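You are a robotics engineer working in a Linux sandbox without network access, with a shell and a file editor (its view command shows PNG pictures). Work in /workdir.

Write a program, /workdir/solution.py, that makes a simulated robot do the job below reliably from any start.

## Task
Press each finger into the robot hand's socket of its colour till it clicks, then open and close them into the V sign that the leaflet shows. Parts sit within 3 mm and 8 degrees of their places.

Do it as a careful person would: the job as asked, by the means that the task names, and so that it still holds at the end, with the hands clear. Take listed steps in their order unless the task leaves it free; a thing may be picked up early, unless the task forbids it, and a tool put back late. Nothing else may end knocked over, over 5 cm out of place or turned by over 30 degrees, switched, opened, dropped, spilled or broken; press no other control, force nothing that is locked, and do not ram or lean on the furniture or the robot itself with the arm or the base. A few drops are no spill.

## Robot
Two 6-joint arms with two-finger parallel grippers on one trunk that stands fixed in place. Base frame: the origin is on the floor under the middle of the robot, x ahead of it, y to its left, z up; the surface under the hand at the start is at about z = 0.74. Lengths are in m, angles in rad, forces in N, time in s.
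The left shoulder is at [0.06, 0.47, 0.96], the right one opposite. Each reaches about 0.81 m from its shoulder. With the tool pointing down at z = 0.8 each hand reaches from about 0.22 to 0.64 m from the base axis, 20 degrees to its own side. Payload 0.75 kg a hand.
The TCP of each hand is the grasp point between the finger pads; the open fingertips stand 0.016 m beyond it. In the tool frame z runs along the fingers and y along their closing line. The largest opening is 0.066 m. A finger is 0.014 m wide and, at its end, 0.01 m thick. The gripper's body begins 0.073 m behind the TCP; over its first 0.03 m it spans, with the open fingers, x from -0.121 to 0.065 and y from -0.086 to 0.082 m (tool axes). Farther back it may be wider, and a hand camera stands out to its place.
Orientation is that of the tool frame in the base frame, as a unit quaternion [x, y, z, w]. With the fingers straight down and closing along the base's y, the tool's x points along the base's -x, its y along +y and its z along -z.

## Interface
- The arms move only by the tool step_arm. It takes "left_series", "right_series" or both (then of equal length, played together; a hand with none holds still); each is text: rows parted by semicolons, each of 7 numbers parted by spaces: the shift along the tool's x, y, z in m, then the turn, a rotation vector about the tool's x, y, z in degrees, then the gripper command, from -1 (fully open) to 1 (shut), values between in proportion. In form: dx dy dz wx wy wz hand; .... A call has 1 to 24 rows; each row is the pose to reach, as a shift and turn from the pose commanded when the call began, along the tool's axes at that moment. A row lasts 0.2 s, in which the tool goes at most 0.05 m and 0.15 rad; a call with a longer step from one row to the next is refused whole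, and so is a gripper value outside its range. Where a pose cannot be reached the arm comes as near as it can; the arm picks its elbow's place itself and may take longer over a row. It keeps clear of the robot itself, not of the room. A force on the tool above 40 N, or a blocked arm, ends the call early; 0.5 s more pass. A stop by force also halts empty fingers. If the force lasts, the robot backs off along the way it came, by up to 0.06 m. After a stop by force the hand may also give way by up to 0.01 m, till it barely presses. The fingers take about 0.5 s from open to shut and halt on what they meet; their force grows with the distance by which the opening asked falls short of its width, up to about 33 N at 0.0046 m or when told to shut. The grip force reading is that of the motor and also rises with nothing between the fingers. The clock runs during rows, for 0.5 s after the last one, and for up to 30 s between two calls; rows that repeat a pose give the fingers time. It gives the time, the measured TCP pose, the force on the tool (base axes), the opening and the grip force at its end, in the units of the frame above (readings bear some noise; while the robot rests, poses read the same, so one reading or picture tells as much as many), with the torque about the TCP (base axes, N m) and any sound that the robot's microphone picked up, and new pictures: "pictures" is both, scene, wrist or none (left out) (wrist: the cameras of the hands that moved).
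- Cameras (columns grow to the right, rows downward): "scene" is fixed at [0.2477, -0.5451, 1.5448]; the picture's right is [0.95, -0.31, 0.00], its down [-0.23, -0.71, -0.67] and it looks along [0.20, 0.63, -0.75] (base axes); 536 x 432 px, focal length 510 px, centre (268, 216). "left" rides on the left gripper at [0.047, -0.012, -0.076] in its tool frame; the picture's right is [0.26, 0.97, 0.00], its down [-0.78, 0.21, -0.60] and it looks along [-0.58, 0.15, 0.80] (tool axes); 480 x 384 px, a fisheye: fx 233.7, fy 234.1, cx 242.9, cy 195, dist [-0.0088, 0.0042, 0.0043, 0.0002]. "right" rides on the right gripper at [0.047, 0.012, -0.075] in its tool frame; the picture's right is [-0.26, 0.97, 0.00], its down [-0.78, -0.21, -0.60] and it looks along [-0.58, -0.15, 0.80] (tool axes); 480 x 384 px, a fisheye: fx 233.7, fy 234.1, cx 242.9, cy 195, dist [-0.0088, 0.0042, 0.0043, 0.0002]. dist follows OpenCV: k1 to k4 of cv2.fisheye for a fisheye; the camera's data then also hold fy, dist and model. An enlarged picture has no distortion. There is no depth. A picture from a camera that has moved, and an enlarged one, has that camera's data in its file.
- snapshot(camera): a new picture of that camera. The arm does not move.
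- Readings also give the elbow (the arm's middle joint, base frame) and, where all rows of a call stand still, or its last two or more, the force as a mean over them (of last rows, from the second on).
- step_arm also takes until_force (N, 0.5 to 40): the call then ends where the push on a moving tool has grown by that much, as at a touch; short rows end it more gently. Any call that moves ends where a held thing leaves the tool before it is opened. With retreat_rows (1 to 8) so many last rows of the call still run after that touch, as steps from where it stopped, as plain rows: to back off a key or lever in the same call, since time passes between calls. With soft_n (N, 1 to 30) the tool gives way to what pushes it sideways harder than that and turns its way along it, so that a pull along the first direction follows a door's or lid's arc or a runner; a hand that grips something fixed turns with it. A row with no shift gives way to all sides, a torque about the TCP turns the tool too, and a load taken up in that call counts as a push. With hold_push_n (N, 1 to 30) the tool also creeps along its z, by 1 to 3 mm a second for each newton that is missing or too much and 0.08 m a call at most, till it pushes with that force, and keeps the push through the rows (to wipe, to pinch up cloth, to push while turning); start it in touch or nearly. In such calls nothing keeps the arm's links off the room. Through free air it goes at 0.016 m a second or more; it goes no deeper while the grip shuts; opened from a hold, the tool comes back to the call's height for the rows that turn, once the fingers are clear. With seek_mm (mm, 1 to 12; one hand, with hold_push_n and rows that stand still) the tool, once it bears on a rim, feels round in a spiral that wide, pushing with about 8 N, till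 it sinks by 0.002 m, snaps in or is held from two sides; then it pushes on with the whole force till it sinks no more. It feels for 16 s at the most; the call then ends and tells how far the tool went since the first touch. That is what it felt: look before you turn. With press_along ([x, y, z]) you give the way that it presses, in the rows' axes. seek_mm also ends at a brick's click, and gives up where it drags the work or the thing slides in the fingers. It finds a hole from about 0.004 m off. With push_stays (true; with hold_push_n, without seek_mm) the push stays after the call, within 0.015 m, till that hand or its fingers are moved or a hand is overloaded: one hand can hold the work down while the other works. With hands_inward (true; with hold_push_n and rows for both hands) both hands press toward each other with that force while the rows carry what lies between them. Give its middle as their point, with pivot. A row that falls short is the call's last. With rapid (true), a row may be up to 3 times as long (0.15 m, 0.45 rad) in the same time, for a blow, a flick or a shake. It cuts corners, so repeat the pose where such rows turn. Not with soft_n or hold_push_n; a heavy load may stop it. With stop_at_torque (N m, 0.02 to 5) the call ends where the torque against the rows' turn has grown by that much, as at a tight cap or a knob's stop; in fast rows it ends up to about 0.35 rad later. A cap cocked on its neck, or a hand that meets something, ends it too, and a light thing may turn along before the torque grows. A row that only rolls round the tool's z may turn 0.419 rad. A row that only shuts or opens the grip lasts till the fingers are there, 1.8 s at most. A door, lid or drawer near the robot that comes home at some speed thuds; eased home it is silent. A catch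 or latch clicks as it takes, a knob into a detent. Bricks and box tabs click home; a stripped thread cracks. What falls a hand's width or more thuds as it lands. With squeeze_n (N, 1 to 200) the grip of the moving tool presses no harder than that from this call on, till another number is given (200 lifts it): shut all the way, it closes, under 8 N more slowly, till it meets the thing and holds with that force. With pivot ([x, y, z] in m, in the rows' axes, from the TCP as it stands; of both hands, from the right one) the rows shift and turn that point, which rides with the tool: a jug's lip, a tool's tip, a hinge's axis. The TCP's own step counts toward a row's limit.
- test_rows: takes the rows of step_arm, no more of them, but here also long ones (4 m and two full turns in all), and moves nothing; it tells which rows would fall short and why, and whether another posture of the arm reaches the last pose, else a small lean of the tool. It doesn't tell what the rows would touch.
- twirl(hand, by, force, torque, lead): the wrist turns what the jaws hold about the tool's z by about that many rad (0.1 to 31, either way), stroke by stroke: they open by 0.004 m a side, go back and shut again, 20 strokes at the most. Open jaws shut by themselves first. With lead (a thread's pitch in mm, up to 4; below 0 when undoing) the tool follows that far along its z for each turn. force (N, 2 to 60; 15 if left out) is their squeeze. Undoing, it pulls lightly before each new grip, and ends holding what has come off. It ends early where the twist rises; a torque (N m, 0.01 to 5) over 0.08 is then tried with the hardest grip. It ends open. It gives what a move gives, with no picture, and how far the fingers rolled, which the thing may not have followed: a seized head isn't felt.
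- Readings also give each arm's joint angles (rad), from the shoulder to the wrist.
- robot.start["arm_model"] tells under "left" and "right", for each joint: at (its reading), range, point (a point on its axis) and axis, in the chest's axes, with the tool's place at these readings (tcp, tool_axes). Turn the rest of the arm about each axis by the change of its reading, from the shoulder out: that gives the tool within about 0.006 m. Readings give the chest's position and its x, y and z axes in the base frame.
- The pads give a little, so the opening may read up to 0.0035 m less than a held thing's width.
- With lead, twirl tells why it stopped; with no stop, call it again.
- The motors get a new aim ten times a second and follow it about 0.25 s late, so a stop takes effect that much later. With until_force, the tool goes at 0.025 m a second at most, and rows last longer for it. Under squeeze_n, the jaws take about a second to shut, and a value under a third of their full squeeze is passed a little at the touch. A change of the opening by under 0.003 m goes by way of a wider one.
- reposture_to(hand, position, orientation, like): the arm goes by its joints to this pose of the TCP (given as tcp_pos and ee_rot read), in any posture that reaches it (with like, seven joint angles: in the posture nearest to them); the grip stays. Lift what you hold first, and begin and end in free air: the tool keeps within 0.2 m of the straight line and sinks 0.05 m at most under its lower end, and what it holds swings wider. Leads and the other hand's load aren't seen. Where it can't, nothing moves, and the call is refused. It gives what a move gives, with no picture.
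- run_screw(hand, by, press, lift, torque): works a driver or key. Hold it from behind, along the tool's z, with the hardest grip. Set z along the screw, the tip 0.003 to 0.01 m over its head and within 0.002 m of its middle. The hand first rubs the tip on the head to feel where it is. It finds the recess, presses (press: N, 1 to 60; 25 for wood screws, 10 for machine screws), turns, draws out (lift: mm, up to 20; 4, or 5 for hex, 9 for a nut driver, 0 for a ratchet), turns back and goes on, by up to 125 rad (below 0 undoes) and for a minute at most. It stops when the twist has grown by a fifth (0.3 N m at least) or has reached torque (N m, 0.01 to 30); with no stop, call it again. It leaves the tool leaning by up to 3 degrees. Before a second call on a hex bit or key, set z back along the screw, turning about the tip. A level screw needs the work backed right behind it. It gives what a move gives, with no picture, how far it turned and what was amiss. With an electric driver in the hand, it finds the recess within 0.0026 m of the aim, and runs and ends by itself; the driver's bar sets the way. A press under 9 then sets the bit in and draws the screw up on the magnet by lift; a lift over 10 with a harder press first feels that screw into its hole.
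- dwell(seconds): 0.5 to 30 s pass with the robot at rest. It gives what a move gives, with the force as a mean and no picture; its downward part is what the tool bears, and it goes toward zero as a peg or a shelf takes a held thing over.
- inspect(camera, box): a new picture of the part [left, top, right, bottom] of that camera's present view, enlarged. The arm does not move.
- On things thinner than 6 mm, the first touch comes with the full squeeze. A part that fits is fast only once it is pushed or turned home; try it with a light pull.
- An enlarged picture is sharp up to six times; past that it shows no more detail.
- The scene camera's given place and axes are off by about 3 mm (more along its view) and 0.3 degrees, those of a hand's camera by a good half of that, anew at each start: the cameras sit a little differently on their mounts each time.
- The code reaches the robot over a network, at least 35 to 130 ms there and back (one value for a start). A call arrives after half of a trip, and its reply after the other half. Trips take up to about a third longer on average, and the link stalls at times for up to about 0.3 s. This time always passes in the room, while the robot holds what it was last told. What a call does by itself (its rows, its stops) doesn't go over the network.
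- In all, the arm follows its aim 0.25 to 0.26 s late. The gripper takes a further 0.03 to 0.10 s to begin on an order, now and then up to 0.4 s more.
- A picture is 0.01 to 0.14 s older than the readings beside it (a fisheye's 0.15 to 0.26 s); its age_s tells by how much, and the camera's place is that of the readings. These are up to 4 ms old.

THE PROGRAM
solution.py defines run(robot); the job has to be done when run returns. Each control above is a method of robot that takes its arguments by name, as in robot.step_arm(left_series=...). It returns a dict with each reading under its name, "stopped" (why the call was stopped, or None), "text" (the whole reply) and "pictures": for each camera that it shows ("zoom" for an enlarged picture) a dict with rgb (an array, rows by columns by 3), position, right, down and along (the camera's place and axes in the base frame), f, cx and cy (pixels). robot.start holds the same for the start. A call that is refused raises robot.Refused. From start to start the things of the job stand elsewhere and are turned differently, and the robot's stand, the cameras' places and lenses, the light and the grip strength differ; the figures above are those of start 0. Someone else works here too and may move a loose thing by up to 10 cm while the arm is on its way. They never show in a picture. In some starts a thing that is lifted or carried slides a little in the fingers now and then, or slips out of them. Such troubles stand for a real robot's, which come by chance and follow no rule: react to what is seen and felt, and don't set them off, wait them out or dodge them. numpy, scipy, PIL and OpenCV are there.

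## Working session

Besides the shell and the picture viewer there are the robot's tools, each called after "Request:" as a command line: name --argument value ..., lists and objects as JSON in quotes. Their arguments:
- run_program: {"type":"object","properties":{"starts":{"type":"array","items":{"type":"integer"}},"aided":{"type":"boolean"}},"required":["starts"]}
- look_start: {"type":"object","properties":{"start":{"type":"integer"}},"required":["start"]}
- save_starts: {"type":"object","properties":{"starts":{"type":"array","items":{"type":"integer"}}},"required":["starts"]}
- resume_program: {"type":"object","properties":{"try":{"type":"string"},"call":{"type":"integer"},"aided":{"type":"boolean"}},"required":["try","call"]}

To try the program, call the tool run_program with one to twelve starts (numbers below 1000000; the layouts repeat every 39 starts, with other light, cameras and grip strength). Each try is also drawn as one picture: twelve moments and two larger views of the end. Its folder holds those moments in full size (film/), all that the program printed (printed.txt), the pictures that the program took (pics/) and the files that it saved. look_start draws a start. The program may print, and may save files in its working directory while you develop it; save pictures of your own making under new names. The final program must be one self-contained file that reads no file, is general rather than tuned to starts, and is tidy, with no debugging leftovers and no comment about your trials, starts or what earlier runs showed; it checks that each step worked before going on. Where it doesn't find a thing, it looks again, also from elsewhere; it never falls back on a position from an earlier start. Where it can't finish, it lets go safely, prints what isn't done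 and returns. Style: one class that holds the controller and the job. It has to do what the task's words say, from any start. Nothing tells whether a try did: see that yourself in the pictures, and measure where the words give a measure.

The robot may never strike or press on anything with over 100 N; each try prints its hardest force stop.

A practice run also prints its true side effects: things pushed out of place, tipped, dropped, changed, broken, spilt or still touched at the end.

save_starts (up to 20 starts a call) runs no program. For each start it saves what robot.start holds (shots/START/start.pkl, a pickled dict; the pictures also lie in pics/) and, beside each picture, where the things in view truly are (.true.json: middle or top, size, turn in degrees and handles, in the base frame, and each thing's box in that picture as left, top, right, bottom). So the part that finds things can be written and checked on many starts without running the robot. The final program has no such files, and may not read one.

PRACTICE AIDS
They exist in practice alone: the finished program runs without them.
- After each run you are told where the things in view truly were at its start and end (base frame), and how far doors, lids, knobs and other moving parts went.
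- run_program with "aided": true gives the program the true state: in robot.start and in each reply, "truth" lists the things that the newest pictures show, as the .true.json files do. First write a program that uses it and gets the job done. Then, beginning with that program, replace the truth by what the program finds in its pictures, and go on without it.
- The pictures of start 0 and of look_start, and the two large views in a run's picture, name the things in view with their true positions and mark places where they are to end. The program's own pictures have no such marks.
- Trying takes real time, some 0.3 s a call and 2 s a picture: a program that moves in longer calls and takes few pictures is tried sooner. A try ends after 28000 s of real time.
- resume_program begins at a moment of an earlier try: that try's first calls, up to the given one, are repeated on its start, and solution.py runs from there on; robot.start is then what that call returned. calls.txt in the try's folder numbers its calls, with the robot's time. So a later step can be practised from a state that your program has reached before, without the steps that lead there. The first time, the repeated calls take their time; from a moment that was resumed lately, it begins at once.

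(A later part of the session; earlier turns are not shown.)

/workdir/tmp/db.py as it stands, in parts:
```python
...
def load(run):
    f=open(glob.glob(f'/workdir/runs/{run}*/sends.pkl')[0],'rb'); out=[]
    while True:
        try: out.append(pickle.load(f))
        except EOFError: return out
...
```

```bash
cd /workdir; cat src/r_look.py src/s_fetch.py src/t_pose.py; cat dev/aid.py dev/off.py tr.sh
```

```text
    # ------------------------------------------------------------ looking

    def close_up(self, side, focus):
        """An enlarged picture from an arm's camera, centred on a point."""
        lens = self.lenses[side]
        point = carry(inv(self.tool(side) @ self.mounts[side]), focus)
        half = np.clip(0.09 * lens["f"] / np.linalg.norm(point), 60, 125)
        middle = np.clip(project(lens, point), half, np.array(lens["rgb"].shape[1::-1]) - half)
        box = [float(round(value)) for value in (*(middle - half), *(middle + half))]
        return {**self.robot.inspect(camera=side, box=box)["pictures"]["zoom"], "pose": self.tool(side) @ self.mounts[side]}

    def shown(self, frames, fingers):
        """(body, pose) pairs of the stands among these frames, and of these fingers."""
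        pairs = [(STANDS[name][0], T) for name, T in frames.items() if name in STANDS]
        for name, f in fingers.items():
            pairs += zip(FINGERS[name].bodies, segments(name, frames[f.on] @ f.T, f.bends))
        return pairs

    def match(self, picture, focus, loose, search=False):
        """Fits the loose frames and fingers to a picture, turning them about the focus.

        loose tells for each how far it may be off: in degrees, in mm and, for a finger, in degrees at its hinges.
        For a finger these may differ from axis to axis of what bears it.
        """
        def state(x):
            frames, fingers = dict(before), dict(inside)
            for name in sorted(loose, key=FINGERS.__contains__):
                turn, slide, bends = np.split(x[slots[name]:][:len(spreads[name])] * spreads[name], [3, 6])
                f = fingers.get(name)
                pivot = carry(inv(before[f.on]), focus) if f else focus
                nudge = pose(turn * DEG, pivot + slide * MM) @ shift(*-pivot)
                if f:
                    fingers[name] = SimpleNamespace(on=f.on, T=nudge @ f.T, bends=f.bends + bends)
                else:
                    frames[name] = nudge @ before[name]
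            return frames, fingers

        def build(x):
            frames, fingers = state(x)
            wanted = {name: T for name, T in frames.items() if name in loose or name not in STANDS or name in bearers}
            return [(thing, camera @ T) for thing, T in self.shown(wanted, fingers)]

        def blockers(x):
            frames = state(x)[0]
            things = [jaw for side in SIDES for jaw in jaws(frames[side], self.now[side + "_grip_width"])]
            return [(thing, camera @ T) for thing, T in things + self.shown({side: frames[side] for side in SIDES}, held)]

        camera, before = inv(picture["pose"]), {name: self.frame(name) for name in self.frames}
        inside = {name: f for name, f in self.fingers.items() if name in loose or f.on in loose}
        held = {name: f for name, f in self.fingers.items() if name not in inside and f.on in SIDES}
        bearers = {f.on for f in inside.values()}
        spreads = {name: np.concatenate([np.ones(3) * turn, np.ones(3) * slide, *(np.full(len(inside[name].bends), b) for b in bend)])
                   for name, (turn, slide, *bend) in loose.items()}
        slots = dict(zip(spreads, np.cumsum([0, *map(len, spreads.values())])))
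        view = SimpleNamespace(picture=picture, build=build, blockers=blockers, size=sum(map(len, spreads.values())))
        result = fit(view, search)
        result.view, result.spread, (result.frames, result.fingers) = view, np.concatenate([*spreads.values()]), state(result.x)
        return result

    def adopt(self, result):
        self.fingers.update(result.fingers)
        self.frames.update({name: T @ inv(self.tool(name)) if name in SIDES else T for name, T in result.frames.items()})

    def look(self, side, focus, loose, search=False):
        """Corrects the loose frames and fingers by a picture from an arm's camera; searches wider if they match poorly."""
        picture = self.close_up(side, focus)
        result = self.match(picture, focus, loose, search)
        if result.share < CLEAR:
            wider = self.match(picture, focus, {name: [2.5 * np.array(s) for s in spread] for name, spread in loose.items()}, True)
            result = wider if wider.score > 1.08 * result.score else result
        if result.share < FOUND:
            raise Setback("the %s camera doesn't find the %s" % (side, " and ".join(loose)))
        self.adopt(result)
        return result

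    # ------------------------------------------------------------ from the holder into the hand

    def come_near(self, side, anchor, poses, focus):
        """Brings the tool from afar to the last of these poses and corrects their anchor frame on the way.

        The poses and the focus, which the camera is to watch, are given in the anchor's frame.
        """
        obstacles = np.concatenate([self.obstacles(), self.arm_room(OTHER[side], 0)])
        base = self.frame(anchor)
        way = [inv(base) @ T for T in self.way_out(side, base @ poses[0], self.carried(side), obstacles)[::-1]] + poses
        self.travel(side, base @ way[0])
        self.look(side, carry(base, focus), {anchor: (3, 7)}, search=True)
        if anchor in STANDS:
            self.learn(side, anchor, carry(base, focus))
        for leg in way[:-len(poses)], poses:
            if leg:
                self.go(side, [self.frame(anchor) @ T for T in leg])
                self.look(side, carry(self.frame(anchor), focus), {anchor: (1, 2)})

    def home_in(self, side, target, focus, loose, tolerance):
        """Moves to target() and looks again, till the tool is within a tolerance of what the picture then asks for."""
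        for _ in range(4):
            self.go(side, [target()], 6 * MM, tolerance)
            self.look(side, focus, loose)
            if apart(self.tool(side), target())[0] < 1.5 * tolerance:
                return

    def take(self, name, side, grip):
        """Closes an arm's jaws on a finger."""
        anchor = self.fingers[name].on
        self.jaws_to(side, OPEN)
        T = self.fingers[name].T @ grip.T
        self.come_near(side, anchor, backed(T, 26), T[:3, 3])
        focus, loose = carry(self.frame(anchor), T[:3, 3]), {anchor: (1, 2), name: (2, 0.7, 3)}
        self.look(side, focus, loose)
        for back in (18, 0):
            self.home_in(side, lambda: backed(self.place_of(name) @ grip.T, back)[0], focus, loose, 1.0 * MM)
        self.jaws_to(side, SHUT)
        if not 14 * MM < self.now[side + "_grip_width"] < 20 * MM:
            raise Setback("the grip on the %s finger failed" % name)
        f = self.fingers[name]
        f.on, f.T = side, inv(self.tool(side)) @ self.place_of(name)

    def check_hold(self, name):
        side = self.fingers[name].on
        if self.now[side + "_grip_width"] < 12 * MM:
            raise Setback("the %s finger slipped out" % name)
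        self.look(side, self.tool(side)[:3, 3], {name: SLIPPED}, search=True)

    def let_go(self, side):
        self.jaws_to(side, OPEN)
        self.go(side, backed(self.tool(side), 26))
        self.withdraw(side)
        self.level()

    def pick(self, name, option):
        side = option.side
        self.park(OTHER[side])
        self.take(name, side, option.grip)
        self.go(side, [shift(z=26 * MM) @ self.tool(side)], 6 * MM)
        self.withdraw(side)
        self.level()
        self.check_hold(name)

    def pass_on(self, name, plan):
        giver, taker = plan.start.side, plan.next.side
        self.park(taker)
        self.travel(giver, plan.meeting.T @ plan.start.grip.T)
        self.check_hold(name)
        self.take(name, taker, plan.next.grip)
        self.let_go(giver)
        self.check_hold(name)

    def set_in(self, name):
        """Lowers a held finger into its socket."""
        def above(height):
            return self.frames["hand"] @ socket @ shift(z=height * MM) @ inv(self.fingers[name].T)

        side, socket = self.fingers[name].on, FINGERS[name].socket
        self.park(OTHER[side])
        self.come_near(side, "hand", [inv(self.frames["hand"]) @ above(40)], socket[:3, 3])
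        focus, loose = carry(self.frames["hand"], socket[:3, 3]), {"hand": (1, 2), name: GRIPPED}
        self.look(side, focus, loose)
        heights = []
        for _ in range(16):
            *aside, height = self.offset(name)[:3, 3] / MM
            if height < 7:
                return
            heights.append(height)
            if len(heights) > 2 and np.ptp(heights[-3:]) < 1.5 and not 15 < height < 19:
                break
            if height > 19:
                height = max(height - 10, (height + 14) / 2)
            elif height > 13 and np.hypot(*aside) > 1.0:
                height = height - 1 if height > 16 else 21
            else:
                height = max(height - 6, 4)
            self.go(side, [above(height)], 3 * MM)
            self.look(side, focus, loose)
        raise Setback("the %s finger doesn't go into its socket" % name)

    def offset(self, name):
        """A finger's pose relative to its seat."""
        return inv(self.frames["hand"] @ FINGERS[name].socket) @ self.place_of(name)

    def press(self, name):
        """Presses a held finger down its socket till it clicks."""
        side, arm = self.fingers[name].on, self.arms[self.fingers[name].on]
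        focus = carry(self.frames["hand"], FINGERS[name].socket[:3, 3])
        self.heard.clear()
        for _ in range(11):
            aim = links(arm, self.joints(side) + self.lead[side])[-1]
            self.send(side, [posture(arm, shift(*-down * MM * self.frames["hand"][:3, 2]) @ aim) for down in (1.5, 3, 3)])
            if self.heard or self.now[side + "_force"][2] > 24:
                break
        self.look(side, focus, {"hand": (1, 2), name: GRIPPED})
        if not self.heard:
            raise Setback("the %s finger didn't click" % name)

    def release(self, name):
        """Leaves a held finger in its socket."""
        f = self.fingers[name]
        side, arm, at = f.on, self.arms[f.on], self.joints(f.on)
        self.send(side, [at + np.mean(dead_band(arm, at), 0)] * 2)
        f.on, f.T = "hand", inv(self.frames["hand"]) @ self.place_of(name)
        self.let_go(side)
        self.clicked.add(name) if any("snap" in sound for sound in self.heard) else None
        if name in self.clicked:
            f.T = FINGERS[name].socket

    def held_as(self, name):
        f = self.fingers[name]
        grip = min(grips(name, f.bends), key=lambda g: np.dot(apart(g.T, inv(f.T)), (100, 3)))
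        grip.T = inv(f.T)
        return SimpleNamespace(side=f.on, grip=grip, total=0.0)

    def fetch(self, name, plan):
        self.pick(name, plan.start)
        for _ in range(5):
            plan = self.fetch_plan(name, [self.held_as(name)], grips(name, self.fingers[name].bends))
            if plan is None:
                raise Setback("no way to set the %s finger in" % name)
            if plan.next is None:
                break
            self.pass_on(name, plan)
        self.heard.clear()
        self.set_in(name)
        if not self.heard:
            self.press(name)
        self.release(name)

    # ------------------------------------------------------------ making the sign

    def stroke(self, name, plan):
        """Makes a stroke on a seated finger, in short steps with a look after each."""
        def tool_at(angles):
            return self.frames["hand"] @ family.at(angles)[plan.index]

        def look():
            self.look(side, self.tool(side)[:3, 3], loose)
            return self.fingers[name].bends

        side, family, loose = plan.side, plan.family, {"hand": (1, 2), name: SEATED}
        self.park(OTHER[side])
        self.jaws_to(side, plan.opening)
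        bends = self.fingers[name].bends
        self.come_near(side, "hand", [stand_off(family, bends)[1][plan.index]], family.at(bends)[plan.index][:3, 3])
        start = look()
        self.go(side, [self.frames["hand"] @ between(*[T[plan.index] for T in stand_off(family, start)], 0.5)])
        start = look()
        self.home_in(side, lambda: self.frames["hand"] @ stand_off(family, self.fingers[name].bends)[0][plan.index],
                     self.tool(side)[:3, 3], loose, 1.0 * MM)
        start = self.fingers[name].bends
        if not family.away:
            self.jaws_to(side, SHUT, squeeze=5)
        length, reach, done = family.levers @ (family.goal - start), 0.0, 0.0
        for _ in range(20):
            step = min(0.75 * (1 - done) + 0.5 * MM / abs(length), 9 * MM / abs(length))
            shares = reach + np.linspace(0, step, 4)[1:]
            self.go(side, [tool_at(start + share * (family.goal - start)) for share in shares], 4 * MM)
            reach, before = shares[-1], done
            self.fingers[name].bends = np.clip(self.fingers[name].bends + step * (family.goal - start), 0, 95)
            done = family.levers @ (look() - start) / length
            log('      reach %.1f done %.1f of %.1f'%(reach*abs(length)*1000,done*abs(length)*1000,abs(length)*1000))
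            if (1 - done) * abs(length) < 0.8 * MM or (reach - done) * abs(length) > 12 * MM:
                break
        self.jaws_to(side, plan.opening)
        angles = start + reach * (family.goal - start)
        self.go(side, [self.frames["hand"] @ T[plan.index] for T in stand_off(family, angles)], 6 * MM)
        look()
        self.withdraw(side)
        self.level()

    def pose_finger(self, name):
        for _ in range(6):
            if np.abs(self.fingers[name].bends - SIGN[name]).max() < SLACK:
                return
            plans = (self.stroke_plan(name, families) for families in strokes(name, self.fingers[name].bends))
            plan = next(filter(None, plans), None)
            if plan is None:
                raise Setback("no way to reach the %s finger" % name)
            self.stroke(name, plan)
        raise Setback("the %s finger doesn't take its place in the sign" % name)
"dev wrapper: tracing, overlays, truth"
import glob as _g, sys, os, pickle, time, traceback, linecache
sys.path.insert(0,'/workdir/dev'); sys.path.insert(0,'/workdir')
_src=''.join(open(f).read() for f in sorted(_g.glob('/workdir/src/*.py')))
linecache.cache['SOL']=(len(_src),None,_src.splitlines(True),'SOL')
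exec(compile(_src,'SOL','exec'))
np.set_printoptions(precision=4, suppress=True, linewidth=250)
def pr(T): return '(%s mm, %s deg)'%(np.round(T[:3,3]*1000,1),np.round(np.degrees(turn_of(T)),1))
def overlay(pic,scene,blockers=(),scale=1.25):
    e=visible_edges(pic,scene,blockers,most=3000); im=cv2.resize(pic['rgb'],None,fx=scale,fy=scale,interpolation=cv2.INTER_CUBIC)
    for p,n,c,r in zip(e.pixel,e.normal,e.channel,e.rise):
        q=(p+0.5)*scale-0.5; t=np.array([n[1],-n[0]])*1.2
        col=(0,255,255) if c!=WHITE else ((255,0,255) if r==0 else (0,255,0))
        cv2.line(im,tuple(np.round((q-t)*16).astype(int)),tuple(np.round((q+t)*16).astype(int)),col,1,cv2.LINE_AA,4)
    return im
def tilt(T): return int(round(np.degrees(np.arccos(np.clip(-T[2,2],-1,1)))))
def stilt(g):
    z=g.T[:3,2]; return int(round(np.degrees(np.arctan2(z[1] if abs(g.T[0,1])>0.7 else -z[0],-z[2]))))
def gs(o): return '%s%s%d%s%d'%(o.side[0].upper(),o.grip.kind[0],o.grip.part,'x' if o.grip.sideways else 'y',stilt(o.grip))
def ps(p):
    if p is None: return 'NONE'
    out=gs(p.start); n=p.next
    while n is not None: out+='>'+gs(n); n=getattr(n,'next',None)
    return '%.1f %s'%(p.total,out)
def ss(j,o):
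    if not o: return 'NONE'
    T=inv(j.frames['hand'])@o.poses[5]; z=-T[:3,2]
    return '%.1f %s t%d@%d%s %s%d %s'%(o.total,o.side[0].upper(),tilt(T),np.degrees(np.arctan2(z[1],z[0])),{SHUT:'s',OPEN:'',WIDE:'w'}[o.opening],'push' if o.family.away else 'pinch',o.family.part,','.join('%d'%x for x in o.family.goal))
WORD=dict(blue='little finger',red='index finger',green='ring finger',yellow='long finger',orange='thumb')
LOG=open('trace.txt','w') if os.getcwd()!='/workdir' else sys.stdout
def log(*a): print(*a,file=LOG,flush=True)
class Spy:
    "counts calls, keeps truth"
    def __init__(s,robot):
        s.r=robot; s.start=robot.start; s.Refused=getattr(robot,'Refused',Exception); s.n=0; s.truth={}; s.note(robot.start)
    def note(s,r):
        for t in r.get('truth',[]) or []: s.truth[t['name']]=t
    def __getattr__(s,name):
        def f(**k):
            r=getattr(s.r,name)(**k); s.n+=1; s.note(r)
            extra=[l[:230] for l in r['text'].split('\n') if not l.startswith(('left_','right_','clock','chest','truth','right joints','left joints','stops so')) and 'f, cx and cy' not in l and l.strip()]
            if name=='step_arm':
                h='left' if 'left_series' in k else 'right'
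                log('  #%d t=%.0f %s rows %d p'%(s.n,r['clock'],h[0].upper(),k[h+'_series'].count(';')+1),np.array(r[h+'_tcp_pos']),'F',r[h+'_force'],'w %.1f'%(r[h+'_grip_width']*1000),'ff',r[h+'_finger_force'],*extra)
            elif extra: log('  #%d'%s.n,name,*extra)
            return r
        return f
def traced(cls,names):
    for n in names:
        def wrap(n=n,f=getattr(cls,n)):
            def g(s,*a,**k):
                log('>',n,*[x for x in a if isinstance(x,(str,int,float))],'[call %d]'%s.robot.n); s.dump(); return f(s,*a,**k)
            return g
        if hasattr(cls,n): setattr(cls,n,wrap())
class Dev(Job):
    nov=0
    def dump(s):
        if os.getcwd()=='/workdir': return
        d={k:v for k,v in s.__dict__.items() if k!='robot'}; d['now']={k:v for k,v in s.now.items() if k not in('pictures','truth')}
        d['lenses']={k:{**{a:b for a,b in p.items() if a!='gradients'},'rgb':np.zeros(p['rgb'].shape[:2]+(0,))} for k,p in s.lenses.items()}
        f='st%04d.pkl'%s.robot.n
        if not os.path.exists(f): pickle.dump((d,s.robot.truth),open(f,'wb'))
    def match(s,picture,focus,loose,search=False):
        s.nov+=1
        pickle.dump(dict(picture={k:v for k,v in picture.items() if k!='gradients'},focus=focus,loose=loose,search=search,frames=s.frames,fingers=s.fingers,now={k:v for k,v in s.now.items() if k not in('pictures','truth')},truth=s.robot.truth,opening=s.opening,belief=s.belief,mounts=s.mounts,arms=s.arms),open('lk%03d.pkl'%s.nov,'wb'))
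        t=time.time(); r=Job.match(s,picture,focus,loose,search); p,build,bl=r.view.picture,r.view.build,r.view.blockers
        cv2.imwrite('ov%03d.jpg'%s.nov,overlay(p,build(r.x),bl(r.x))[...,::-1],[cv2.IMWRITE_JPEG_QUALITY,88])
        log('  ov%03d'%s.nov,'+'.join(loose),'S'*search,'share %.2f n %d'%(r.share,r.found),'x',' '.join('%.1f'%v for v in r.x*r.spread),'| err',' '.join('%.1f'%v for v in r.error*r.spread),'%.1fs'%(time.time()-t))
        return r
    def look(s,side,focus,loose,search=False):
        r=Job.look(s,side,focus,loose,search)
        for n in loose:
            if n in STANDS and 'printed robot hand' in s.robot.truth:
                t=s.robot.truth['printed robot hand' if n=='hand' else 'finger holder']; T=shift(*t['centre'][:2],TABLE+STANDS[n][2])@spin(Z,t['yaw'])@shift(y=-0.008*(n=='holder'))
                E=inv(s.tool(side))@T@inv(s.frames[n])@s.tool(side)
                if search: log('       toolerr',side,pr(E),'q',s.joints(side).round(2))
            if n in FINGERS:
                t=[s.robot.truth.get(WORD[n]+x,{}).get('now') for x in(' link',' tip')]
                log('      ',n,s.fingers[n].on,'bends',s.fingers[n].bends.round(1),'true',t,*(['seat',pr(s.offset(n))] if 'hand' in loose else []))
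        return r
    def learn(s,side,name,focus):
        Job.learn(s,side,name,focus); log('       learnt',side,(s.belief[BELIEF[side]]/DEG).round(1),name,(s.belief[BELIEF[name]]/[MM,MM,DEG]).round(1))
    def send(s,side,aims,**k):
        q0,l0=s.joints(side),s.lead[side].copy()
        try: Job.send(s,side,aims,**k)
        finally: pickle.dump((side,q0,l0,np.array(aims),s.joints(side),s.now[side+'_force'],s.robot.n,k),open('sends.pkl','ab'))
    def fetch_plan(s,name,starts,choices):
        t=time.time(); p=Job.fetch_plan(s,name,starts,choices); log('plan',name,ps(p),'%.0fs'%(time.time()-t)); return p
    def stroke_plan(s,name,families):
        t=time.time(); p=Job.stroke_plan(s,name,families); log('plan',name,s.fingers[name].bends.round(0),ss(s,p),'%.0fs'%(time.time()-t)); return p
    def from_truth(s):
        for side in SIDES:
            s.send(side,[s.joints(side)])
        th=s.robot.truth
        if 'printed robot hand' not in th or 'printed thumb' not in th: s.robot.snapshot(camera='scene')
        H=th['printed robot hand']; T=th['printed thumb']
        s.believe('hand',shift(*H['centre'][:2],0.896)@spin(Z,H['yaw']),4,1.5); s.believe('holder',shift(*T['centre'][:2],0.776)@spin(Z,T['yaw']),4,1.5)
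        log('mounts',[pr(inv(s.reading(h))@s.reading(h)@s.mounts[h]) for h in SIDES])
        for n,f in FINGERS.items():
            c=n in('blue','yellow')
            s.fingers[n]=SimpleNamespace(on='holder',T=f.slot@spin(X,3*c),bends=np.full(len(f.lengths),85.*c))
        s.fence_in()
traced(Dev,['travel','withdraw','park','come_near','home_in','take','check_hold','let_go','pick','pass_on','set_in','press','release','stroke','pose_finger'])

def replay(run,n):
    import glob
    d=pickle.load(open(sorted(glob.glob('/workdir/runs/%s*/lk%03d.pkl'%(run,n)))[0],'rb'))
    j=Job.__new__(Job); j.frames,j.fingers,j.now,j.opening=d['frames'],d['fingers'],d['now'],d['opening']; j.belief,j.mounts,j.arms=d['belief'],d['mounts'],d['arms']
    return j,SimpleNamespace(**d)
def show(r):
    p,build,bl=r.view.picture,r.view.build,r.view.blockers; return overlay(p,build(r.x),bl(r.x))
def restore(run,n,robot=None):
    import glob
    d,truth=pickle.load(open(sorted(glob.glob('/workdir/runs/%s*/st%04d.pkl'%(run,n)))[0],'rb'))
    j=Dev.__new__(Dev); j.__dict__.update(d); j.robot=Spy(robot) if robot else SimpleNamespace(); j.robot.n=n; j.robot.truth={**truth,**getattr(j.robot,'truth',{})}; j.nov=0
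    return j
"offline world from truth"
import sys; sys.path.insert(0,'/workdir/dev')
from aid import *
from layouts import layout
from mont import mont
def truth_frames(th):
    H=th['printed robot hand']; T=th['printed thumb']
    return shift(*H['centre'][:2],0.896)@spin(Z,H['yaw']), shift(*T['centre'][:2],0.776)@spin(Z,T['yaw'])
def world(s,cls=Job):
    j=cls(SimpleNamespace(start=pickle.load(open(f'/workdir/shots/{s}/start.pkl','rb')),n=0))
    for n,T in zip(STANDS,truth_frames(layout(s))): j.believe(n,T,4,1.5)
    for n,f in FINGERS.items():
        c=n in('blue','yellow')
        j.fingers[n]=SimpleNamespace(on='holder',T=f.slot@spin(X,3*c),bends=np.full(len(f.lengths),85.*c))
    j.fence_in(); return j
#!/bin/bash
# tr.sh RUN [from-regex]: compact trace
d=$(ls -d /workdir/runs/$1* | head -1)
grep -v '^  #.*rows.*ff [0-9.-]*$' $d/trace.txt | grep -v '^> \(travel\|park\|withdraw\|home_in\|come_near\)' | sed 's/ | err.*$//' | grep -v '^ *~*^*~*$\|aid.py\|log(' | cut -c1-${W:-200}
```

View /workdir/runs/021_start1/film.png

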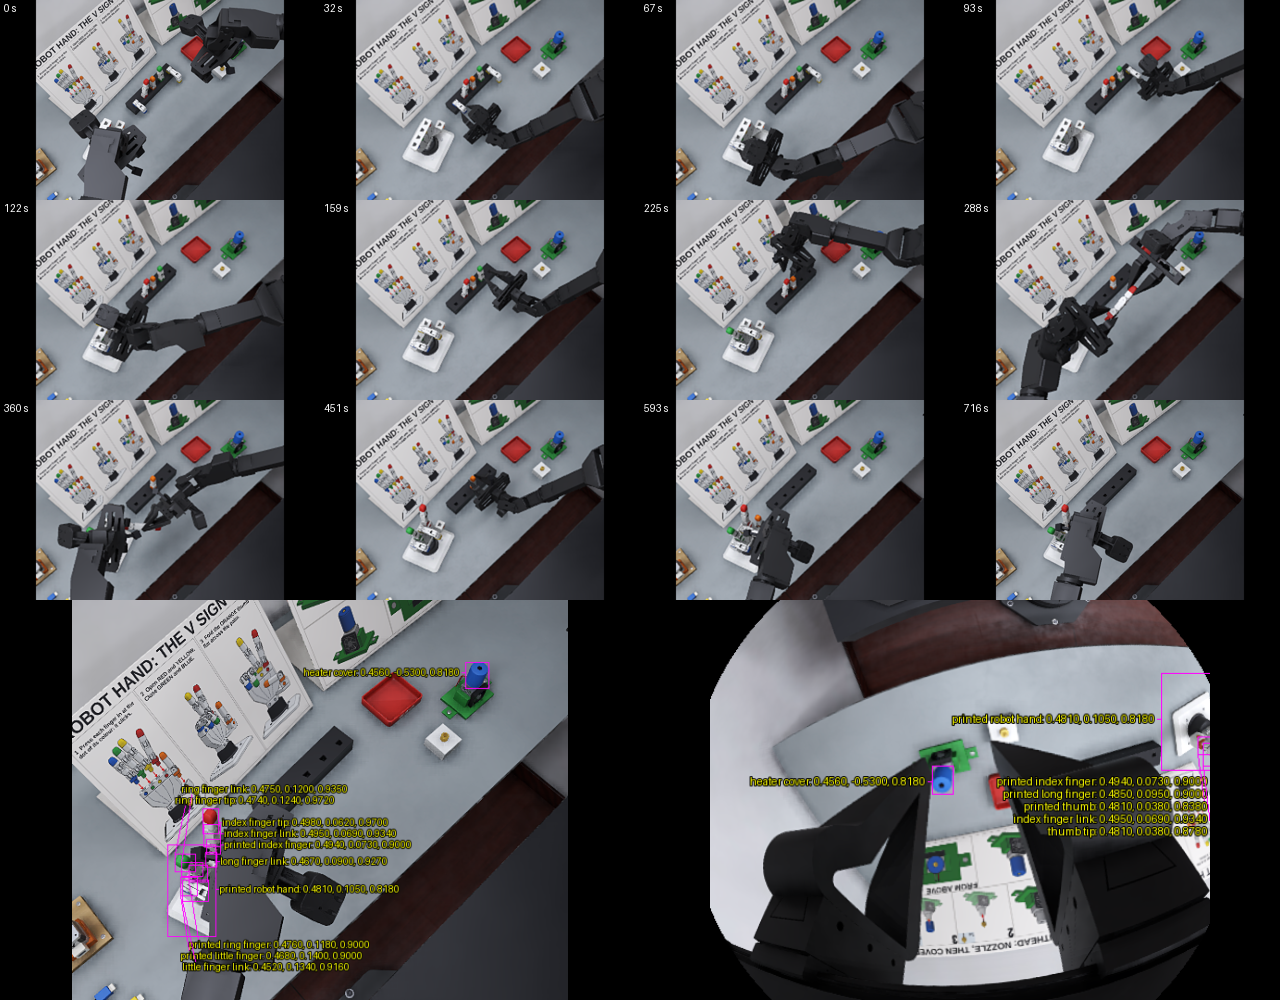

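```bash
cd /workdir; ls runs/021_start1 | grep -v '^lk\|^ov\|^st' ; ./tr.sh 021_start1 | awk '/pose_finger/{f=1} f' | head -120 | cut -c1-190
```

```text
calls.txt
film
film.png
pics
printed.txt
sends.pkl
solution.py
trace.txt
> pose_finger red [call 325]
> pose_finger yellow [call 325]
plan yellow [86. 82.] 0.8 L t17@-113 pinch1 55,82 0s
> stroke yellow [call 325]
  ov117 hand S share 0.75 n 1283 x -1.5 1.0 -3.1 -4.9 -4.6 -2.7
       toolerr left ([6.2 0.5 0.9] mm, [ 2.4  1.9 -2.2] deg) q [ 1.02  0.51  1.27 -0.54  1.22 -1.52]
       learnt left [-0.   0.2 -0.2 -1.7  1.5  2.1] hand [482.3 109.9 -66.6]
  ov118 hand  share 0.72 n 1383 x -0.1 0.0 0.2 0.1 0.4 0.2
  ov119 hand  share 0.70 n 1355 x -0.1 0.0 0.1 -0.6 -0.2 -0.2
  ov120 hand S share 0.70 n 1360 x -0.1 0.0 0.1 -0.6 -0.2 -0.2
  ov121 hand+yellow  share 0.74 n 2680 x -0.1 0.1 -0.2 0.1 0.0 0.8 -0.0 -0.0 -0.0 0.0 -0.0 0.0 -2.1 2.1
       yellow hand bends [84.  84.5] true [83.7, 85.1] seat ([ 0.1 -0.   0. ] mm, [-0. -0. -0.] deg)
  ov122 hand+yellow  share 0.72 n 2660 x -0.0 -0.0 0.2 0.0 0.4 -0.6 0.1 0.0 -0.1 -0.1 0.1 -0.0 -0.6 0.4
       yellow hand bends [83.5 84.9] true [83.7, 85.1] seat ([0.1 0.1 0.1] mm, [ 0.1  0.  -0.1] deg)
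  ov123 hand+yellow  share 0.75 n 2199 x 0.0 -0.0 0.1 -0.2 0.1 0.4 0.0 -0.0 -0.0 -0.0 0.0 0.0 0.4 -0.5
       yellow hand bends [83.8 84.4] true [83.7, 85.1] seat ([0.1 0.2 0.1] mm, [ 0.1 -0.  -0.1] deg)
  ov124 hand+yellow  share 0.75 n 2084 x 0.1 0.0 0.0 -0.1 0.0 -0.3 0.0 -0.0 -0.0 -0.0 0.0 0.0 0.3 -0.3
       yellow hand bends [84.1 84.1] true [83.7, 85.1] seat ([0.1 0.2 0.1] mm, [ 0.1 -0.  -0.1] deg)
  ov125 hand+yellow  share 0.71 n 2269 x -0.1 -0.2 -0.0 0.2 -0.3 0.5 -0.2 -0.0 0.0 -0.0 -0.1 -0.1 2.3 1.3
       yellow hand bends [75.  84.8] true [75.0, 85.1] seat ([ 0.   0.  -0.1] mm, [-0.1 -0.  -0.1] deg)
      reach 9.0 done 7.2 of 22.9
  ov126 hand+yellow  share 0.67 n 2102 x -0.1 -0.1 0.4 0.2 -0.3 -0.2 -0.1 -0.0 -0.0 -0.0 -0.0 -0.0 -3.3 0.6
  ov127 hand+yellow S share 0.67 n 2101 x -0.1 -0.1 0.4 0.2 -0.3 -0.2 -0.1 -0.1 -0.1 -0.2 -0.1 -0.0 -3.9 1.3
       yellow hand bends [60.2 84.7] true [60.0, 85.1] seat ([ 0.  -0.  -0.2] mm, [-0.2 -0.1 -0.1] deg)
      reach 18.0 done 18.8 of 22.9
  ov128 hand+yellow  share 0.66 n 2118 x 0.0 -0.1 -0.1 0.0 -0.1 -0.2 -0.0 -0.0 0.0 -0.0 -0.0 0.0 1.1 0.5
  ov129 hand+yellow S share 0.66 n 2130 x -0.0 -0.1 -0.0 -0.1 -0.1 -0.3 0.1 -0.1 -0.0 -0.2 -0.1 0.1 0.5 1.1
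       yellow hand bends [56.8 84.9] true [56.6, 85.1] seat ([-0.  -0.1 -0.2] mm, [-0.2 -0.1 -0.1] deg)
      reach 21.6 done 21.5 of 22.9
  ov130 hand+yellow  share 0.69 n 2218 x -0.0 0.0 -0.2 0.2 0.1 0.0 -0.1 -0.0 0.1 -0.0 -0.1 0.0 1.5 0.0
  ov131 hand+yellow S share 0.67 n 2138 x -0.0 0.1 -0.3 0.3 0.1 0.0 -0.0 -0.1 0.2 -0.0 -0.2 0.1 1.7 -0.0
       yellow hand bends [56.3 84.8] true [56.1, 85.1] seat ([-0.1 -0.2 -0.2] mm, [-0.3 -0.1  0. ] deg)
      reach 23.2 done 21.9 of 22.9
  ov132 hand+yellow  share 0.68 n 2208 x 0.0 0.0 0.1 0.1 -0.1 0.3 -0.0 -0.0 0.0 -0.0 -0.0 0.0 1.1 0.4
  ov133 hand+yellow S share 0.68 n 2195 x 0.0 0.0 0.1 0.1 -0.1 0.3 0.1 -0.1 0.1 -0.0 -0.1 0.1 1.1 0.6
       yellow hand bends [55.8 85.2] true [56.0, 85.1] seat ([-0.  -0.3 -0.2] mm, [-0.3 -0.2  0.1] deg)
      reach 24.4 done 22.3 of 22.9
  ov134 hand+yellow  share 0.72 n 1273 x 0.2 -0.2 0.0 0.2 -0.4 0.8 -0.0 0.0 -0.0 -0.0 -0.0 0.0 0.6 -0.6
       yellow hand bends [56.4 84.5] true [55.9, 85.1] seat ([-0.1 -0.3 -0.2] mm, [-0.3 -0.1  0. ] deg)
plan yellow [56. 85.] 0.7 L t11@-130 pinch2 60,10 0s
> stroke yellow [call 364]
  ov135 hand S share 0.74 n 1405 x -0.2 -0.0 -0.1 -1.6 0.2 -0.9
       toolerr left ([2.  4.5 1.2] mm, [ 0.6  0.1 -0.4] deg) q [ 1.13  0.52  1.35 -0.75  1.23 -1.32]
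       learnt left [-0.   0.1 -0.2 -1.7  1.6  2. ] hand [481.8 110.3 -66.6]
  ov136 hand  share 0.73 n 1463 x -0.1 0.1 -0.1 0.6 0.2 0.3
  ov137 hand  share 0.70 n 1458 x -0.2 0.2 0.1 -0.2 0.5 0.3
  ov138 hand+yellow  share 0.78 n 2674 x -0.1 0.0 0.0 -0.1 0.0 0.4 0.2 0.0 -0.1 0.2 -0.3 0.1 1.7 -0.7
       yellow hand bends [58.1 83.8] true [55.9, 85.1] seat ([ 0.2 -0.4  0.2] mm, [-0.1 -0.1 -0.1] deg)
  ov139 hand+yellow  share 0.76 n 2585 x 0.0 -0.1 0.0 0.0 0.1 -0.3 0.2 -0.1 0.1 0.1 0.0 0.1 0.0 0.4
       yellow hand bends [58.2 84.2] true [55.9, 85.1] seat ([ 0.2 -0.3  0.5] mm, [ 0.1 -0.1  0. ] deg)
  ov140 hand+yellow  share 0.78 n 2076 x 0.0 -0.0 -0.0 0.1 0.4 0.1 0.1 -0.1 0.0 0.1 0.0 0.0 0.2 -0.2
       yellow hand bends [58.4 84.1] true [55.9, 85.1] seat ([ 0.3 -0.3  0.6] mm, [ 0.2 -0.3  0. ] deg)
  ov141 hand+yellow  share 0.77 n 2414 x -0.2 -0.1 -0.2 -0.8 0.1 0.6 0.0 -0.0 0.0 -0.0 -0.0 0.0 -1.7 4.2
       yellow hand bends [57.  73.8] true [54.5, 74.8] seat ([ 0.3 -0.3  0.7] mm, [ 0.2 -0.3  0.1] deg)
      reach 9.0 done 6.4 of 45.9
  ov142 hand+yellow  share 0.76 n 2178 x -0.2 -0.3 -0.7 -1.1 -0.2 -0.1 0.1 0.0 0.0 0.0 -0.0 0.0 -2.2 2.1
       yellow hand bends [55.2 61.3] true [53.1, 62.4] seat ([ 0.3 -0.2  0.9] mm, [ 0.3 -0.3  0.1] deg)
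      reach 18.0 done 14.1 of 45.9
  ov143 hand+yellow  share 0.79 n 2163 x -0.1 -0.2 -0.4 -0.6 0.2 0.1 0.0 -0.0 0.0 0.1 -0.0 0.0 -5.8 7.1
       yellow hand bends [49.7 53.9] true [48.0, 54.2] seat ([ 0.4 -0.2  1. ] mm, [ 0.4 -0.3  0.1] deg)
      reach 27.0 done 18.7 of 45.9
  ov144 hand+yellow  share 0.82 n 1986 x -0.0 0.1 -0.8 -0.6 -0.5 -0.1 0.0 -0.0 0.1 0.0 0.0 0.0 -2.5 6.1
       yellow hand bends [47.5 45.5] true [45.9, 45.8] seat ([ 0.3 -0.1  1. ] mm, [ 0.4 -0.3  0.2] deg)
      reach 36.0 done 23.9 of 45.9
  ov145 hand+yellow  share 0.86 n 2035 x -0.2 -0.2 0.1 -0.3 -0.2 0.2 0.0 -0.2 0.0 0.1 -0.0 0.0 -0.1 -0.3
       yellow hand bends [47.4 45.2] true [45.8, 45.8] seat ([ 0.7 -0.1  1.1] mm, [ 0.4 -0.5  0.2] deg)
plan yellow [47. 45.] 0.3 L t21@-108 pinch2 60,10 0s
> stroke yellow [call 392]
  ov146 hand S share 0.66 n 1217 x -0.8 -0.3 -2.3 -3.3 1.0 0.1
  ov147 hand S share 0.69 n 1232 x -0.8 -0.3 -2.3 -3.3 1.0 0.1
       toolerr left ([0.4 5.3 1.3] mm, [ 1.2  0.2 -0.4] deg) q [ 1.08  0.45  1.26 -0.53  1.28 -1.51]
       learnt left [-0.   0.2 -0.2 -1.9  1.9  2.2] hand [480.5 111.  -67.5]
  ov148 hand  share 0.69 n 1287 x 0.1 0.0 0.1 -0.0 -0.1 -0.2
  ov149 hand S share 0.70 n 1283 x 0.1 0.0 0.1 0.0 -0.1 -0.3
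  ov150 hand  share 0.74 n 1351 x -0.2 0.1 0.1 -0.2 0.2 0.3
  ov151 hand+yellow  share 0.81 n 2593 x 0.0 -0.0 0.1 -0.0 -0.2 0.2 0.1 0.2 0.2 -0.0 -0.0 0.0 -0.0 -0.3
       yellow hand bends [47.4 45. ] true [45.8, 45.8] seat ([ 0.2 -0.1  1.2] mm, [ 0.5 -0.3  0.4] deg)
  ov152 hand+yellow  share 0.77 n 2544 x 0.3 0.1 -0.2 0.0 0.3 -0.1 -0.1 0.0 0.1 -0.0 -0.0 -0.0 0.1 0.3
       yellow hand bends [47.5 45.2] true [45.8, 45.8] seat ([-0.  -0.1  1.1] mm, [ 0.4 -0.3  0.5] deg)
  ov153 hand+yellow  share 0.82 n 2230 x -0.2 -0.0 0.0 -0.1 0.1 -0.2 0.0 -0.1 0.0 0.1 -0.0 0.0 -0.4 0.7
       yellow hand bends [47.1 45.9] true [45.8, 45.8] seat ([ 0.1 -0.1  1.2] mm, [ 0.4 -0.4  0.5] deg)
  ov154 hand+yellow  share 0.80 n 2472 x -0.0 -0.1 -0.0 -0.2 -0.2 0.7 -0.0 -0.0 0.1 -0.0 0.0 -0.0 -6.2 10.6
       yellow hand bends [46.1 42. ] true [44.6, 42.0] seat ([-0.  -0.1  1.1] mm, [ 0.4 -0.4  0.6] deg)
      reach 9.0 done 2.4 of 22.3
  ov155 hand+yellow  share 0.77 n 2290 x 0.0 -0.0 -0.2 -0.0 0.1 -0.1 0.0 -0.0 0.0 0.0 0.0 0.0 -4.4 8.1
       yellow hand bends [46.9 35.5] true [45.5, 35.7] seat ([-0.  -0.1  1.2] mm, [ 0.5 -0.4  0.6] deg)
      reach 18.0 done 6.5 of 22.3
  ov156 hand+yellow  share 0.78 n 2115 x -0.1 -0.1 -0.4 -0.7 -0.2 -0.3 0.1 -0.0 0.0 0.0 0.1 -0.0 -4.0 7.0
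       yellow hand bends [48.1 28. ] true [46.8, 28.4] seat ([0.1 0.1 1.3] mm, [ 0.5 -0.5  0.6] deg)
      reach 27.0 done 11.1 of 22.3
  ov157 hand+yellow  share 0.87 n 2218 x -0.2 -0.1 -0.0 -0.0 -0.0 1.1 0.0 -0.1 -0.1 0.1 -0.0 0.0 0.1 -0.2
       yellow hand bends [48.2 27.9] true [46.8, 28.4] seat ([0.5 0.1 1.4] mm, [ 0.6 -0.6  0.5] deg)
plan yellow [48. 28.] 0.3 L t19@-111 pinch2 60,10 0s
> stroke yellow [call 418]
  ov158 hand S share 0.68 n 1256 x 0.2 -1.9 -2.4 -3.9 -0.0 -1.3
  ov159 hand S share 0.68 n 1260 x 0.2 -1.9 -2.4 -3.9 -0.0 -1.3
       toolerr left ([3.5 6.3 0.2] mm, [ 0.9 -1.7 -0.9] deg) q [ 0.99  0.43  1.18 -0.32  1.36 -1.7 ]
       learnt left [-0.1  0.2 -0.3 -1.6  2.1  2.4] hand [478.1 111.2 -68.3]
  ov160 hand  share 0.70 n 1251 x -0.9 1.5 0.5 1.7 0.3 1.1
  ov161 hand S share 0.69 n 1265 x -0.9 1.5 0.6 1.6 0.3 1.3
  ov162 hand  share 0.74 n 1321 x -0.0 0.2 -0.1 -0.1 0.1 -0.0
  ov163 hand+yellow  share 0.85 n 2459 x 0.2 -0.1 0.1 -0.4 0.0 0.7 -0.1 0.2 0.1 -0.0 -0.0 0.0 -0.2 0.2
       yellow hand bends [48.1 28.1] true [46.8, 28.4] seat ([ 0.1 -0.1  1.2] mm, [ 0.5 -0.4  0.6] deg)
  ov164 hand+yellow  share 0.85 n 2539 x -0.2 0.1 0.1 0.2 0.1 -0.4 0.0 -0.0 0.0 0.1 -0.0 0.0 -0.2 0.5
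       yellow hand bends [47.8 28.5] true [46.8, 28.4] seat ([ 0.2 -0.1  1.3] mm, [ 0.5 -0.4  0.6] deg)
  ov165 hand+yellow  share 0.87 n 1871 x 0.2 -0.0 -0.0 -0.1 0.2 0.8 -0.0 -0.2 0.1 0.0 0.0 -0.0 0.3 -0.9
       yellow hand bends [48.1 27.7] true [46.8, 28.4] seat ([ 0.3 -0.1  1.3] mm, [ 0.5 -0.7  0.7] deg)
  ov166 hand+yellow  share 0.81 n 2231 x -0.2 -0.1 0.0 -0.1 -0.1 -0.5 0.1 0.1 0.0 -0.0 0.0 0.0 -7.9 14.4
       yellow hand bends [49.7 28. ] true [48.6, 28.1] seat ([0.2 0.1 1.4] mm, [ 0.6 -0.6  0.8] deg)
      reach 8.7 done -0.2 of 11.0
  ov167 hand+yellow  share 0.81 n 2064 x 0.2 0.1 -0.0 0.2 -0.2 0.2 0.0 0.0 0.0 -0.0 0.1 -0.0 -4.9 11.9
       yellow hand bends [54.3 25.7] true [52.3, 27.0] seat ([0.1 0.2 1.4] mm, [ 0.6 -0.6  0.8] deg)
      reach 17.6 done 1.3 of 11.0
  ov168 hand+yellow  share 0.89 n 2160 x -0.3 -0.1 -0.0 -0.2 0.2 0.2 0.0 -0.1 -0.2 0.0 -0.0 0.0 0.0 -0.5
       yellow hand bends [54.4 25.1] true [52.3, 27.0] seat ([0.5 0.1 1.5] mm, [ 0.6 -0.6  0.6] deg)
plan yellow [54. 25.] 0.3 L t17@-113 pinch2 60,10 0s
> stroke yellow [call 441]
  ov169 hand S share 0.64 n 1189 x -0.2 -1.4 -1.1 -1.8 -0.9 -0.9
  ov170 hand S share 0.69 n 1251 x -0.9 -0.2 -0.8 -0.6 -0.3 0.2
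       toolerr left ([3.3 6.6 0.9] mm, [ 0.9 -1.2 -0.3] deg) q [ 1.    0.42  1.22 -0.33  1.31 -1.69]
```

```bash
cd /workdir; python3 - <<'E'
import json,glob
f=sorted(glob.glob('shots/1/pics/*scene*.true.json'))[0]
d=json.load(open(f))
for t in (d if isinstance(d,list) else d.get('things',d)):
    if 'finger' in t['name'] or 'thumb' in t['name'] or 'hand' in t['name']: print(json.dumps(t)[:420])
E
cat tmp/t9.py; cat dev/layouts.py; python3 dev/layouts.py | head -45
```

```text
{"name": "printed robot hand", "centre": [0.484, 0.108, 0.818], "size": [0.152, 0.136, 0.156], "yaw": -66.0, "tilt": 0, "foot_top_z": [0.74, 0.896], "box": [101, 255, 213, 346]}
{"name": "printed index finger", "centre": [0.533, -0.104, 0.78], "size": [0.019, 0.018, 0.036], "yaw": -84.0, "tilt": 0, "foot_top_z": [0.762, 0.798], "box": [227, 200, 242, 213]}
{"name": "printed long finger", "centre": [0.546, -0.241, 0.78], "size": [0.019, 0.018, 0.036], "yaw": -84.0, "tilt": 3, "foot_top_z": [0.762, 0.799], "box": [280, 143, 295, 160]}
{"name": "printed ring finger", "centre": [0.542, -0.195, 0.78], "size": [0.019, 0.018, 0.036], "yaw": -84.0, "tilt": 0, "foot_top_z": [0.762, 0.798], "box": [263, 164, 277, 178]}
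{"name": "printed little finger", "centre": [0.528, -0.058, 0.78], "size": [0.019, 0.018, 0.036], "yaw": -84.0, "tilt": 3, "foot_top_z": [0.762, 0.799], "box": [209, 214, 223, 232]}
{"name": "printed thumb", "centre": [0.537, -0.15, 0.78], "size": [0.018, 0.019, 0.036], "yaw": -84.0, "tilt": 0, "foot_top_z": [0.762, 0.798], "box": [245, 182, 260, 195]}
{"name": "ring finger tip", "centre": [0.541, -0.188, 0.852], "moves": "turns", "axis": [0.1, -0.99, 0.12], "pivot": [0.541, -0.19, 0.835], "now": 0.0, "shut_open": [0.0, 95.0], "box": [261, 142, 274, 161]}
{"name": "index finger tip", "centre": [0.534, -0.116, 0.85], "moves": "turns", "axis": [0.1, -0.97, -0.21], "pivot": [0.534, -0.112, 0.833], "now": 0.0, "shut_open": [0.0, 95.0], "box": [231, 170, 245, 193]}
{"name": "ring finger link", "centre": [0.542, -0.193, 0.814], "moves": "turns", "axis": [0.1, -0.99, 0.12], "pivot": [0.542, -0.195, 0.794], "now": 0.0, "shut_open": [0.0, 95.0], "box": [261, 154, 276, 171]}
{"name": "thumb tip", "centre": [0.537, -0.15, 0.82], "moves": "turns", "axis": [-0.99, -0.1, 0.0], "pivot": [0.537, -0.15, 0.794], "now": 0.0, "shut_open": [0.0, 95.0], "box": [246, 164, 258, 189]}
{"name": "long finger link", "centre": [0.523, -0.243, 0.795], "moves": "turns", "axis": [0.09, -0.99, 0.12], "pivot": [0.545, -0.241, 0.794], "now": 85.0, "shut_open": [0.0, 95.0], "box": [284, 145, 314, 171]}
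{"name": "long finger tip", "centre": [0.498, -0.248, 0.777], "moves": "turns", "axis": [0.09, -0.99, 0.12], "pivot": [0.5, -0.245, 0.796], "now": 85.0, "shut_open": [0.0, 95.0], "box": [303, 160, 315, 180]}
{"name": "index finger link", "centre": [0.533, -0.108, 0.814], "moves": "turns", "axis": [0.1, -0.97, -0.21], "pivot": [0.533, -0.104, 0.794], "now": 0.0, "shut_open": [0.0, 95.0], "box": [229, 186, 244, 207]}
{"name": "little finger link", "centre": [0.51, -0.06, 0.795], "moves": "turns", "axis": [0.09, -0.99, 0.14], "pivot": [0.527, -0.058, 0.794], "now": 85.0, "shut_open": [0.0, 95.0], "box": [211, 217, 238, 241]}
{"name": "little finger tip", "centre": [0.491, -0.063, 0.782], "moves": "turns", "axis": [0.09, -0.99, 0.14], "pivot": [0.493, -0.061, 0.796], "now": 85.0, "shut_open": [0.0, 95.0], "box": [226, 229, 240, 246]}
import sys; sys.path.insert(0,'/workdir/dev')
from off import *
for s in eval(sys.argv[1]):
    j=world(s); out=[]; t=time.time()
    for n in FINGERS: j.fingers[n].on='hand'; j.fingers[n].T=FINGERS[n].socket
    for n in SIGN:
        f=j.fingers[n]
        while np.abs(f.bends-SIGN[n]).max()>SLACK:
            F=strokes(n,f.bends); p=next(filter(None,(j.stroke_plan(n,x) for x in F)),None); out.append(ss(j,p)); f.bends=p.family.goal if p else F[0][0].goal
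    print('%2d'%s,'|'.join('%-28s'%o for o in out),'%.0fs'%(time.time()-t),flush=True)
import json,glob,numpy as np
def layout(s):
    th={}
    for f in glob.glob(f'/workdir/shots/{s}/pics/*.true.json'):
        for t in json.load(open(f))['things']: th[t['name']]=t
    return th
if __name__=='__main__':
  for s in range(39):
    th=layout(s); H=th.get('printed robot hand')
    if H is None: print(s,'no hand'); continue
    out=[]
    for y in (0.47,-0.47):
        v=np.array([0.06,y])-H['centre'][:2]; az=(np.degrees(np.arctan2(v[1],v[0]))-H['yaw']+180)%360-180
        out.append('%.3f az %4d'%(np.linalg.norm(v),az))
    T=th.get('printed thumb')
    print('%2d'%s,H['centre'][:2],'yaw %4d'%H['yaw'],'| L',out[0],'| R',out[1],'| rack',T and (T['centre'][:2],T['yaw']))
 0 [0.438, 0.141] yaw   -3 | L 0.501 az  141 | R 0.718 az -118 | rack ([0.475, -0.169], -56.0)
 1 [0.484, 0.108] yaw  -66 | L 0.558 az -154 | R 0.717 az  -60 | rack ([0.537, -0.15], -84.0)
 2 [0.438, 0.132] yaw  101 | L 0.507 az   37 | R 0.711 az  136 | rack ([0.503, -0.203], -51.0)
 3 [0.354, 0.136] yaw  -18 | L 0.445 az  149 | R 0.674 az  -97 | rack ([0.456, -0.167], -125.0)
 4 [0.308, -0.009] yaw   90 | L 0.539 az   27 | R 0.523 az  151 | rack ([0.476, -0.199], -104.0)
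 5 [0.413, 0.133] yaw   56 | L 0.488 az   80 | R 0.699 az -176 | rack ([0.435, -0.176], -98.0)
 6 [0.344, 0.102] yaw  111 | L 0.465 az   16 | R 0.639 az  132 | rack ([0.356, -0.215], -96.0)
 7 [0.39, 0.074] yaw -147 | L 0.515 az  -83 | R 0.636 az   25 | rack ([0.368, -0.192], -86.0)
 8 [0.37, 0.096] yaw  -31 | L 0.486 az  160 | R 0.645 az  -87 | rack ([0.314, -0.193], -82.0)
 9 [0.469, 0.207] yaw  -54 | L 0.486 az -158 | R 0.791 az  -67 | rack ([0.442, -0.091], -57.0)
10 [0.366, 0.049] yaw   97 | L 0.520 az   29 | R 0.602 az  142 | rack ([0.318, -0.2], -81.0)
11 [0.305, 0.201] yaw   83 | L 0.364 az   49 | R 0.714 az  166 | rack ([0.425, -0.077], -86.0)
12 [0.463, 0.143] yaw -166 | L 0.519 az  -53 | R 0.734 az   42 | rack ([0.378, -0.068], -117.0)
13 [0.495, 0.115] yaw   18 | L 0.561 az  122 | R 0.729 az -144 | rack ([0.395, -0.112], -94.0)
14 [0.456, 0.012] yaw  -35 | L 0.605 az  165 | R 0.624 az  -94 | rack ([0.403, -0.256], -119.0)
15 [0.562, 0.018] yaw   80 | L 0.676 az   58 | R 0.700 az  144 | rack ([0.332, -0.184], -90.0)
16 [0.473, 0.181] yaw  103 | L 0.504 az   42 | R 0.771 az  134 | rack ([0.351, -0.081], -87.0)
17 [0.516, 0.181] yaw    8 | L 0.540 az  139 | R 0.795 az -133 | rack ([0.543, -0.165], -67.0)
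18 [0.354, -0.066] yaw   90 | L 0.611 az   28 | R 0.500 az  143 | rack ([0.474, -0.164], -99.0)
19 [0.482, 0.134] yaw  129 | L 0.539 az   12 | R 0.737 az  106 | rack ([0.393, -0.104], -92.0)
20 [0.4, 0.079] yaw  -19 | L 0.518 az  150 | R 0.646 az -102 | rack ([0.343, -0.179], -66.0)
21 [0.436, 0.13] yaw  -96 | L 0.507 az -126 | R 0.708 az  -26 | rack ([0.467, -0.104], -77.0)
22 [0.338, 0.065] yaw  -27 | L 0.491 az  151 | R 0.603 az  -90 | rack ([0.394, -0.189], -119.0)
23 [0.437, 0.122] yaw -172 | L 0.513 az  -50 | R 0.702 az   49 | rack ([0.344, -0.125], -84.0)
24 [0.359, 0.1] yaw   84 | L 0.476 az   44 | R 0.644 az  158 | rack ([0.385, -0.114], -114.0)
25 [0.347, 0.121] yaw  169 | L 0.452 az  -39 | R 0.657 az   75 | rack ([0.423, -0.154], -98.0)
26 [0.363, 0.129] yaw   10 | L 0.456 az  121 | R 0.671 az -126 | rack ([0.441, -0.166], -97.0)
27 [0.391, 0.064] yaw -145 | L 0.524 az  -85 | R 0.628 az   23 | rack ([0.504, -0.204], -89.0)
28 [0.367, 0.071] yaw  -32 | L 0.503 az  159 | R 0.622 az  -87 | rack ([0.51, -0.261], -61.0)
29 [0.434, 0.047] yaw  -17 | L 0.565 az  148 | R 0.638 az -108 | rack ([0.384, -0.212], -104.0)
30 [0.418, 0.193] yaw   26 | L 0.453 az  116 | R 0.753 az -144 | rack ([0.432, -0.165], -63.0)
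31 [0.446, 0.124] yaw  154 | L 0.518 az  -15 | R 0.708 az   82 | rack ([0.487, -0.135], -103.0)
32 [0.424, 0.028] yaw   37 | L 0.573 az   92 | R 0.617 az -163 | rack ([0.329, -0.266], -87.0)
33 [0.439, 0.223] yaw  151 | L 0.452 az   -4 | R 0.790 az   90 | rack ([0.451, -0.094], -112.0)
34 [0.426, 0.18] yaw -109 | L 0.467 az -109 | R 0.746 az  -10 | rack ([0.4, -0.17], -114.0)
35 [0.399, 0.103] yaw -115 | L 0.500 az -112 | R 0.666 az   -5 | rack ([0.446, -0.149], -78.0)
36 [0.373, 0.103] yaw  174 | L 0.482 az  -43 | R 0.653 az   67 | rack ([0.535, -0.151], -72.0)
37 [0.511, 0.199] yaw -108 | L 0.526 az -103 | R 0.807 az  -15 | rack ([0.426, -0.087], -114.0)
38 [0.568, -0.089] yaw   89 | L 0.755 az   43 | R 0.635 az  127 | rack ([0.347, -0.15], -80.0)
```

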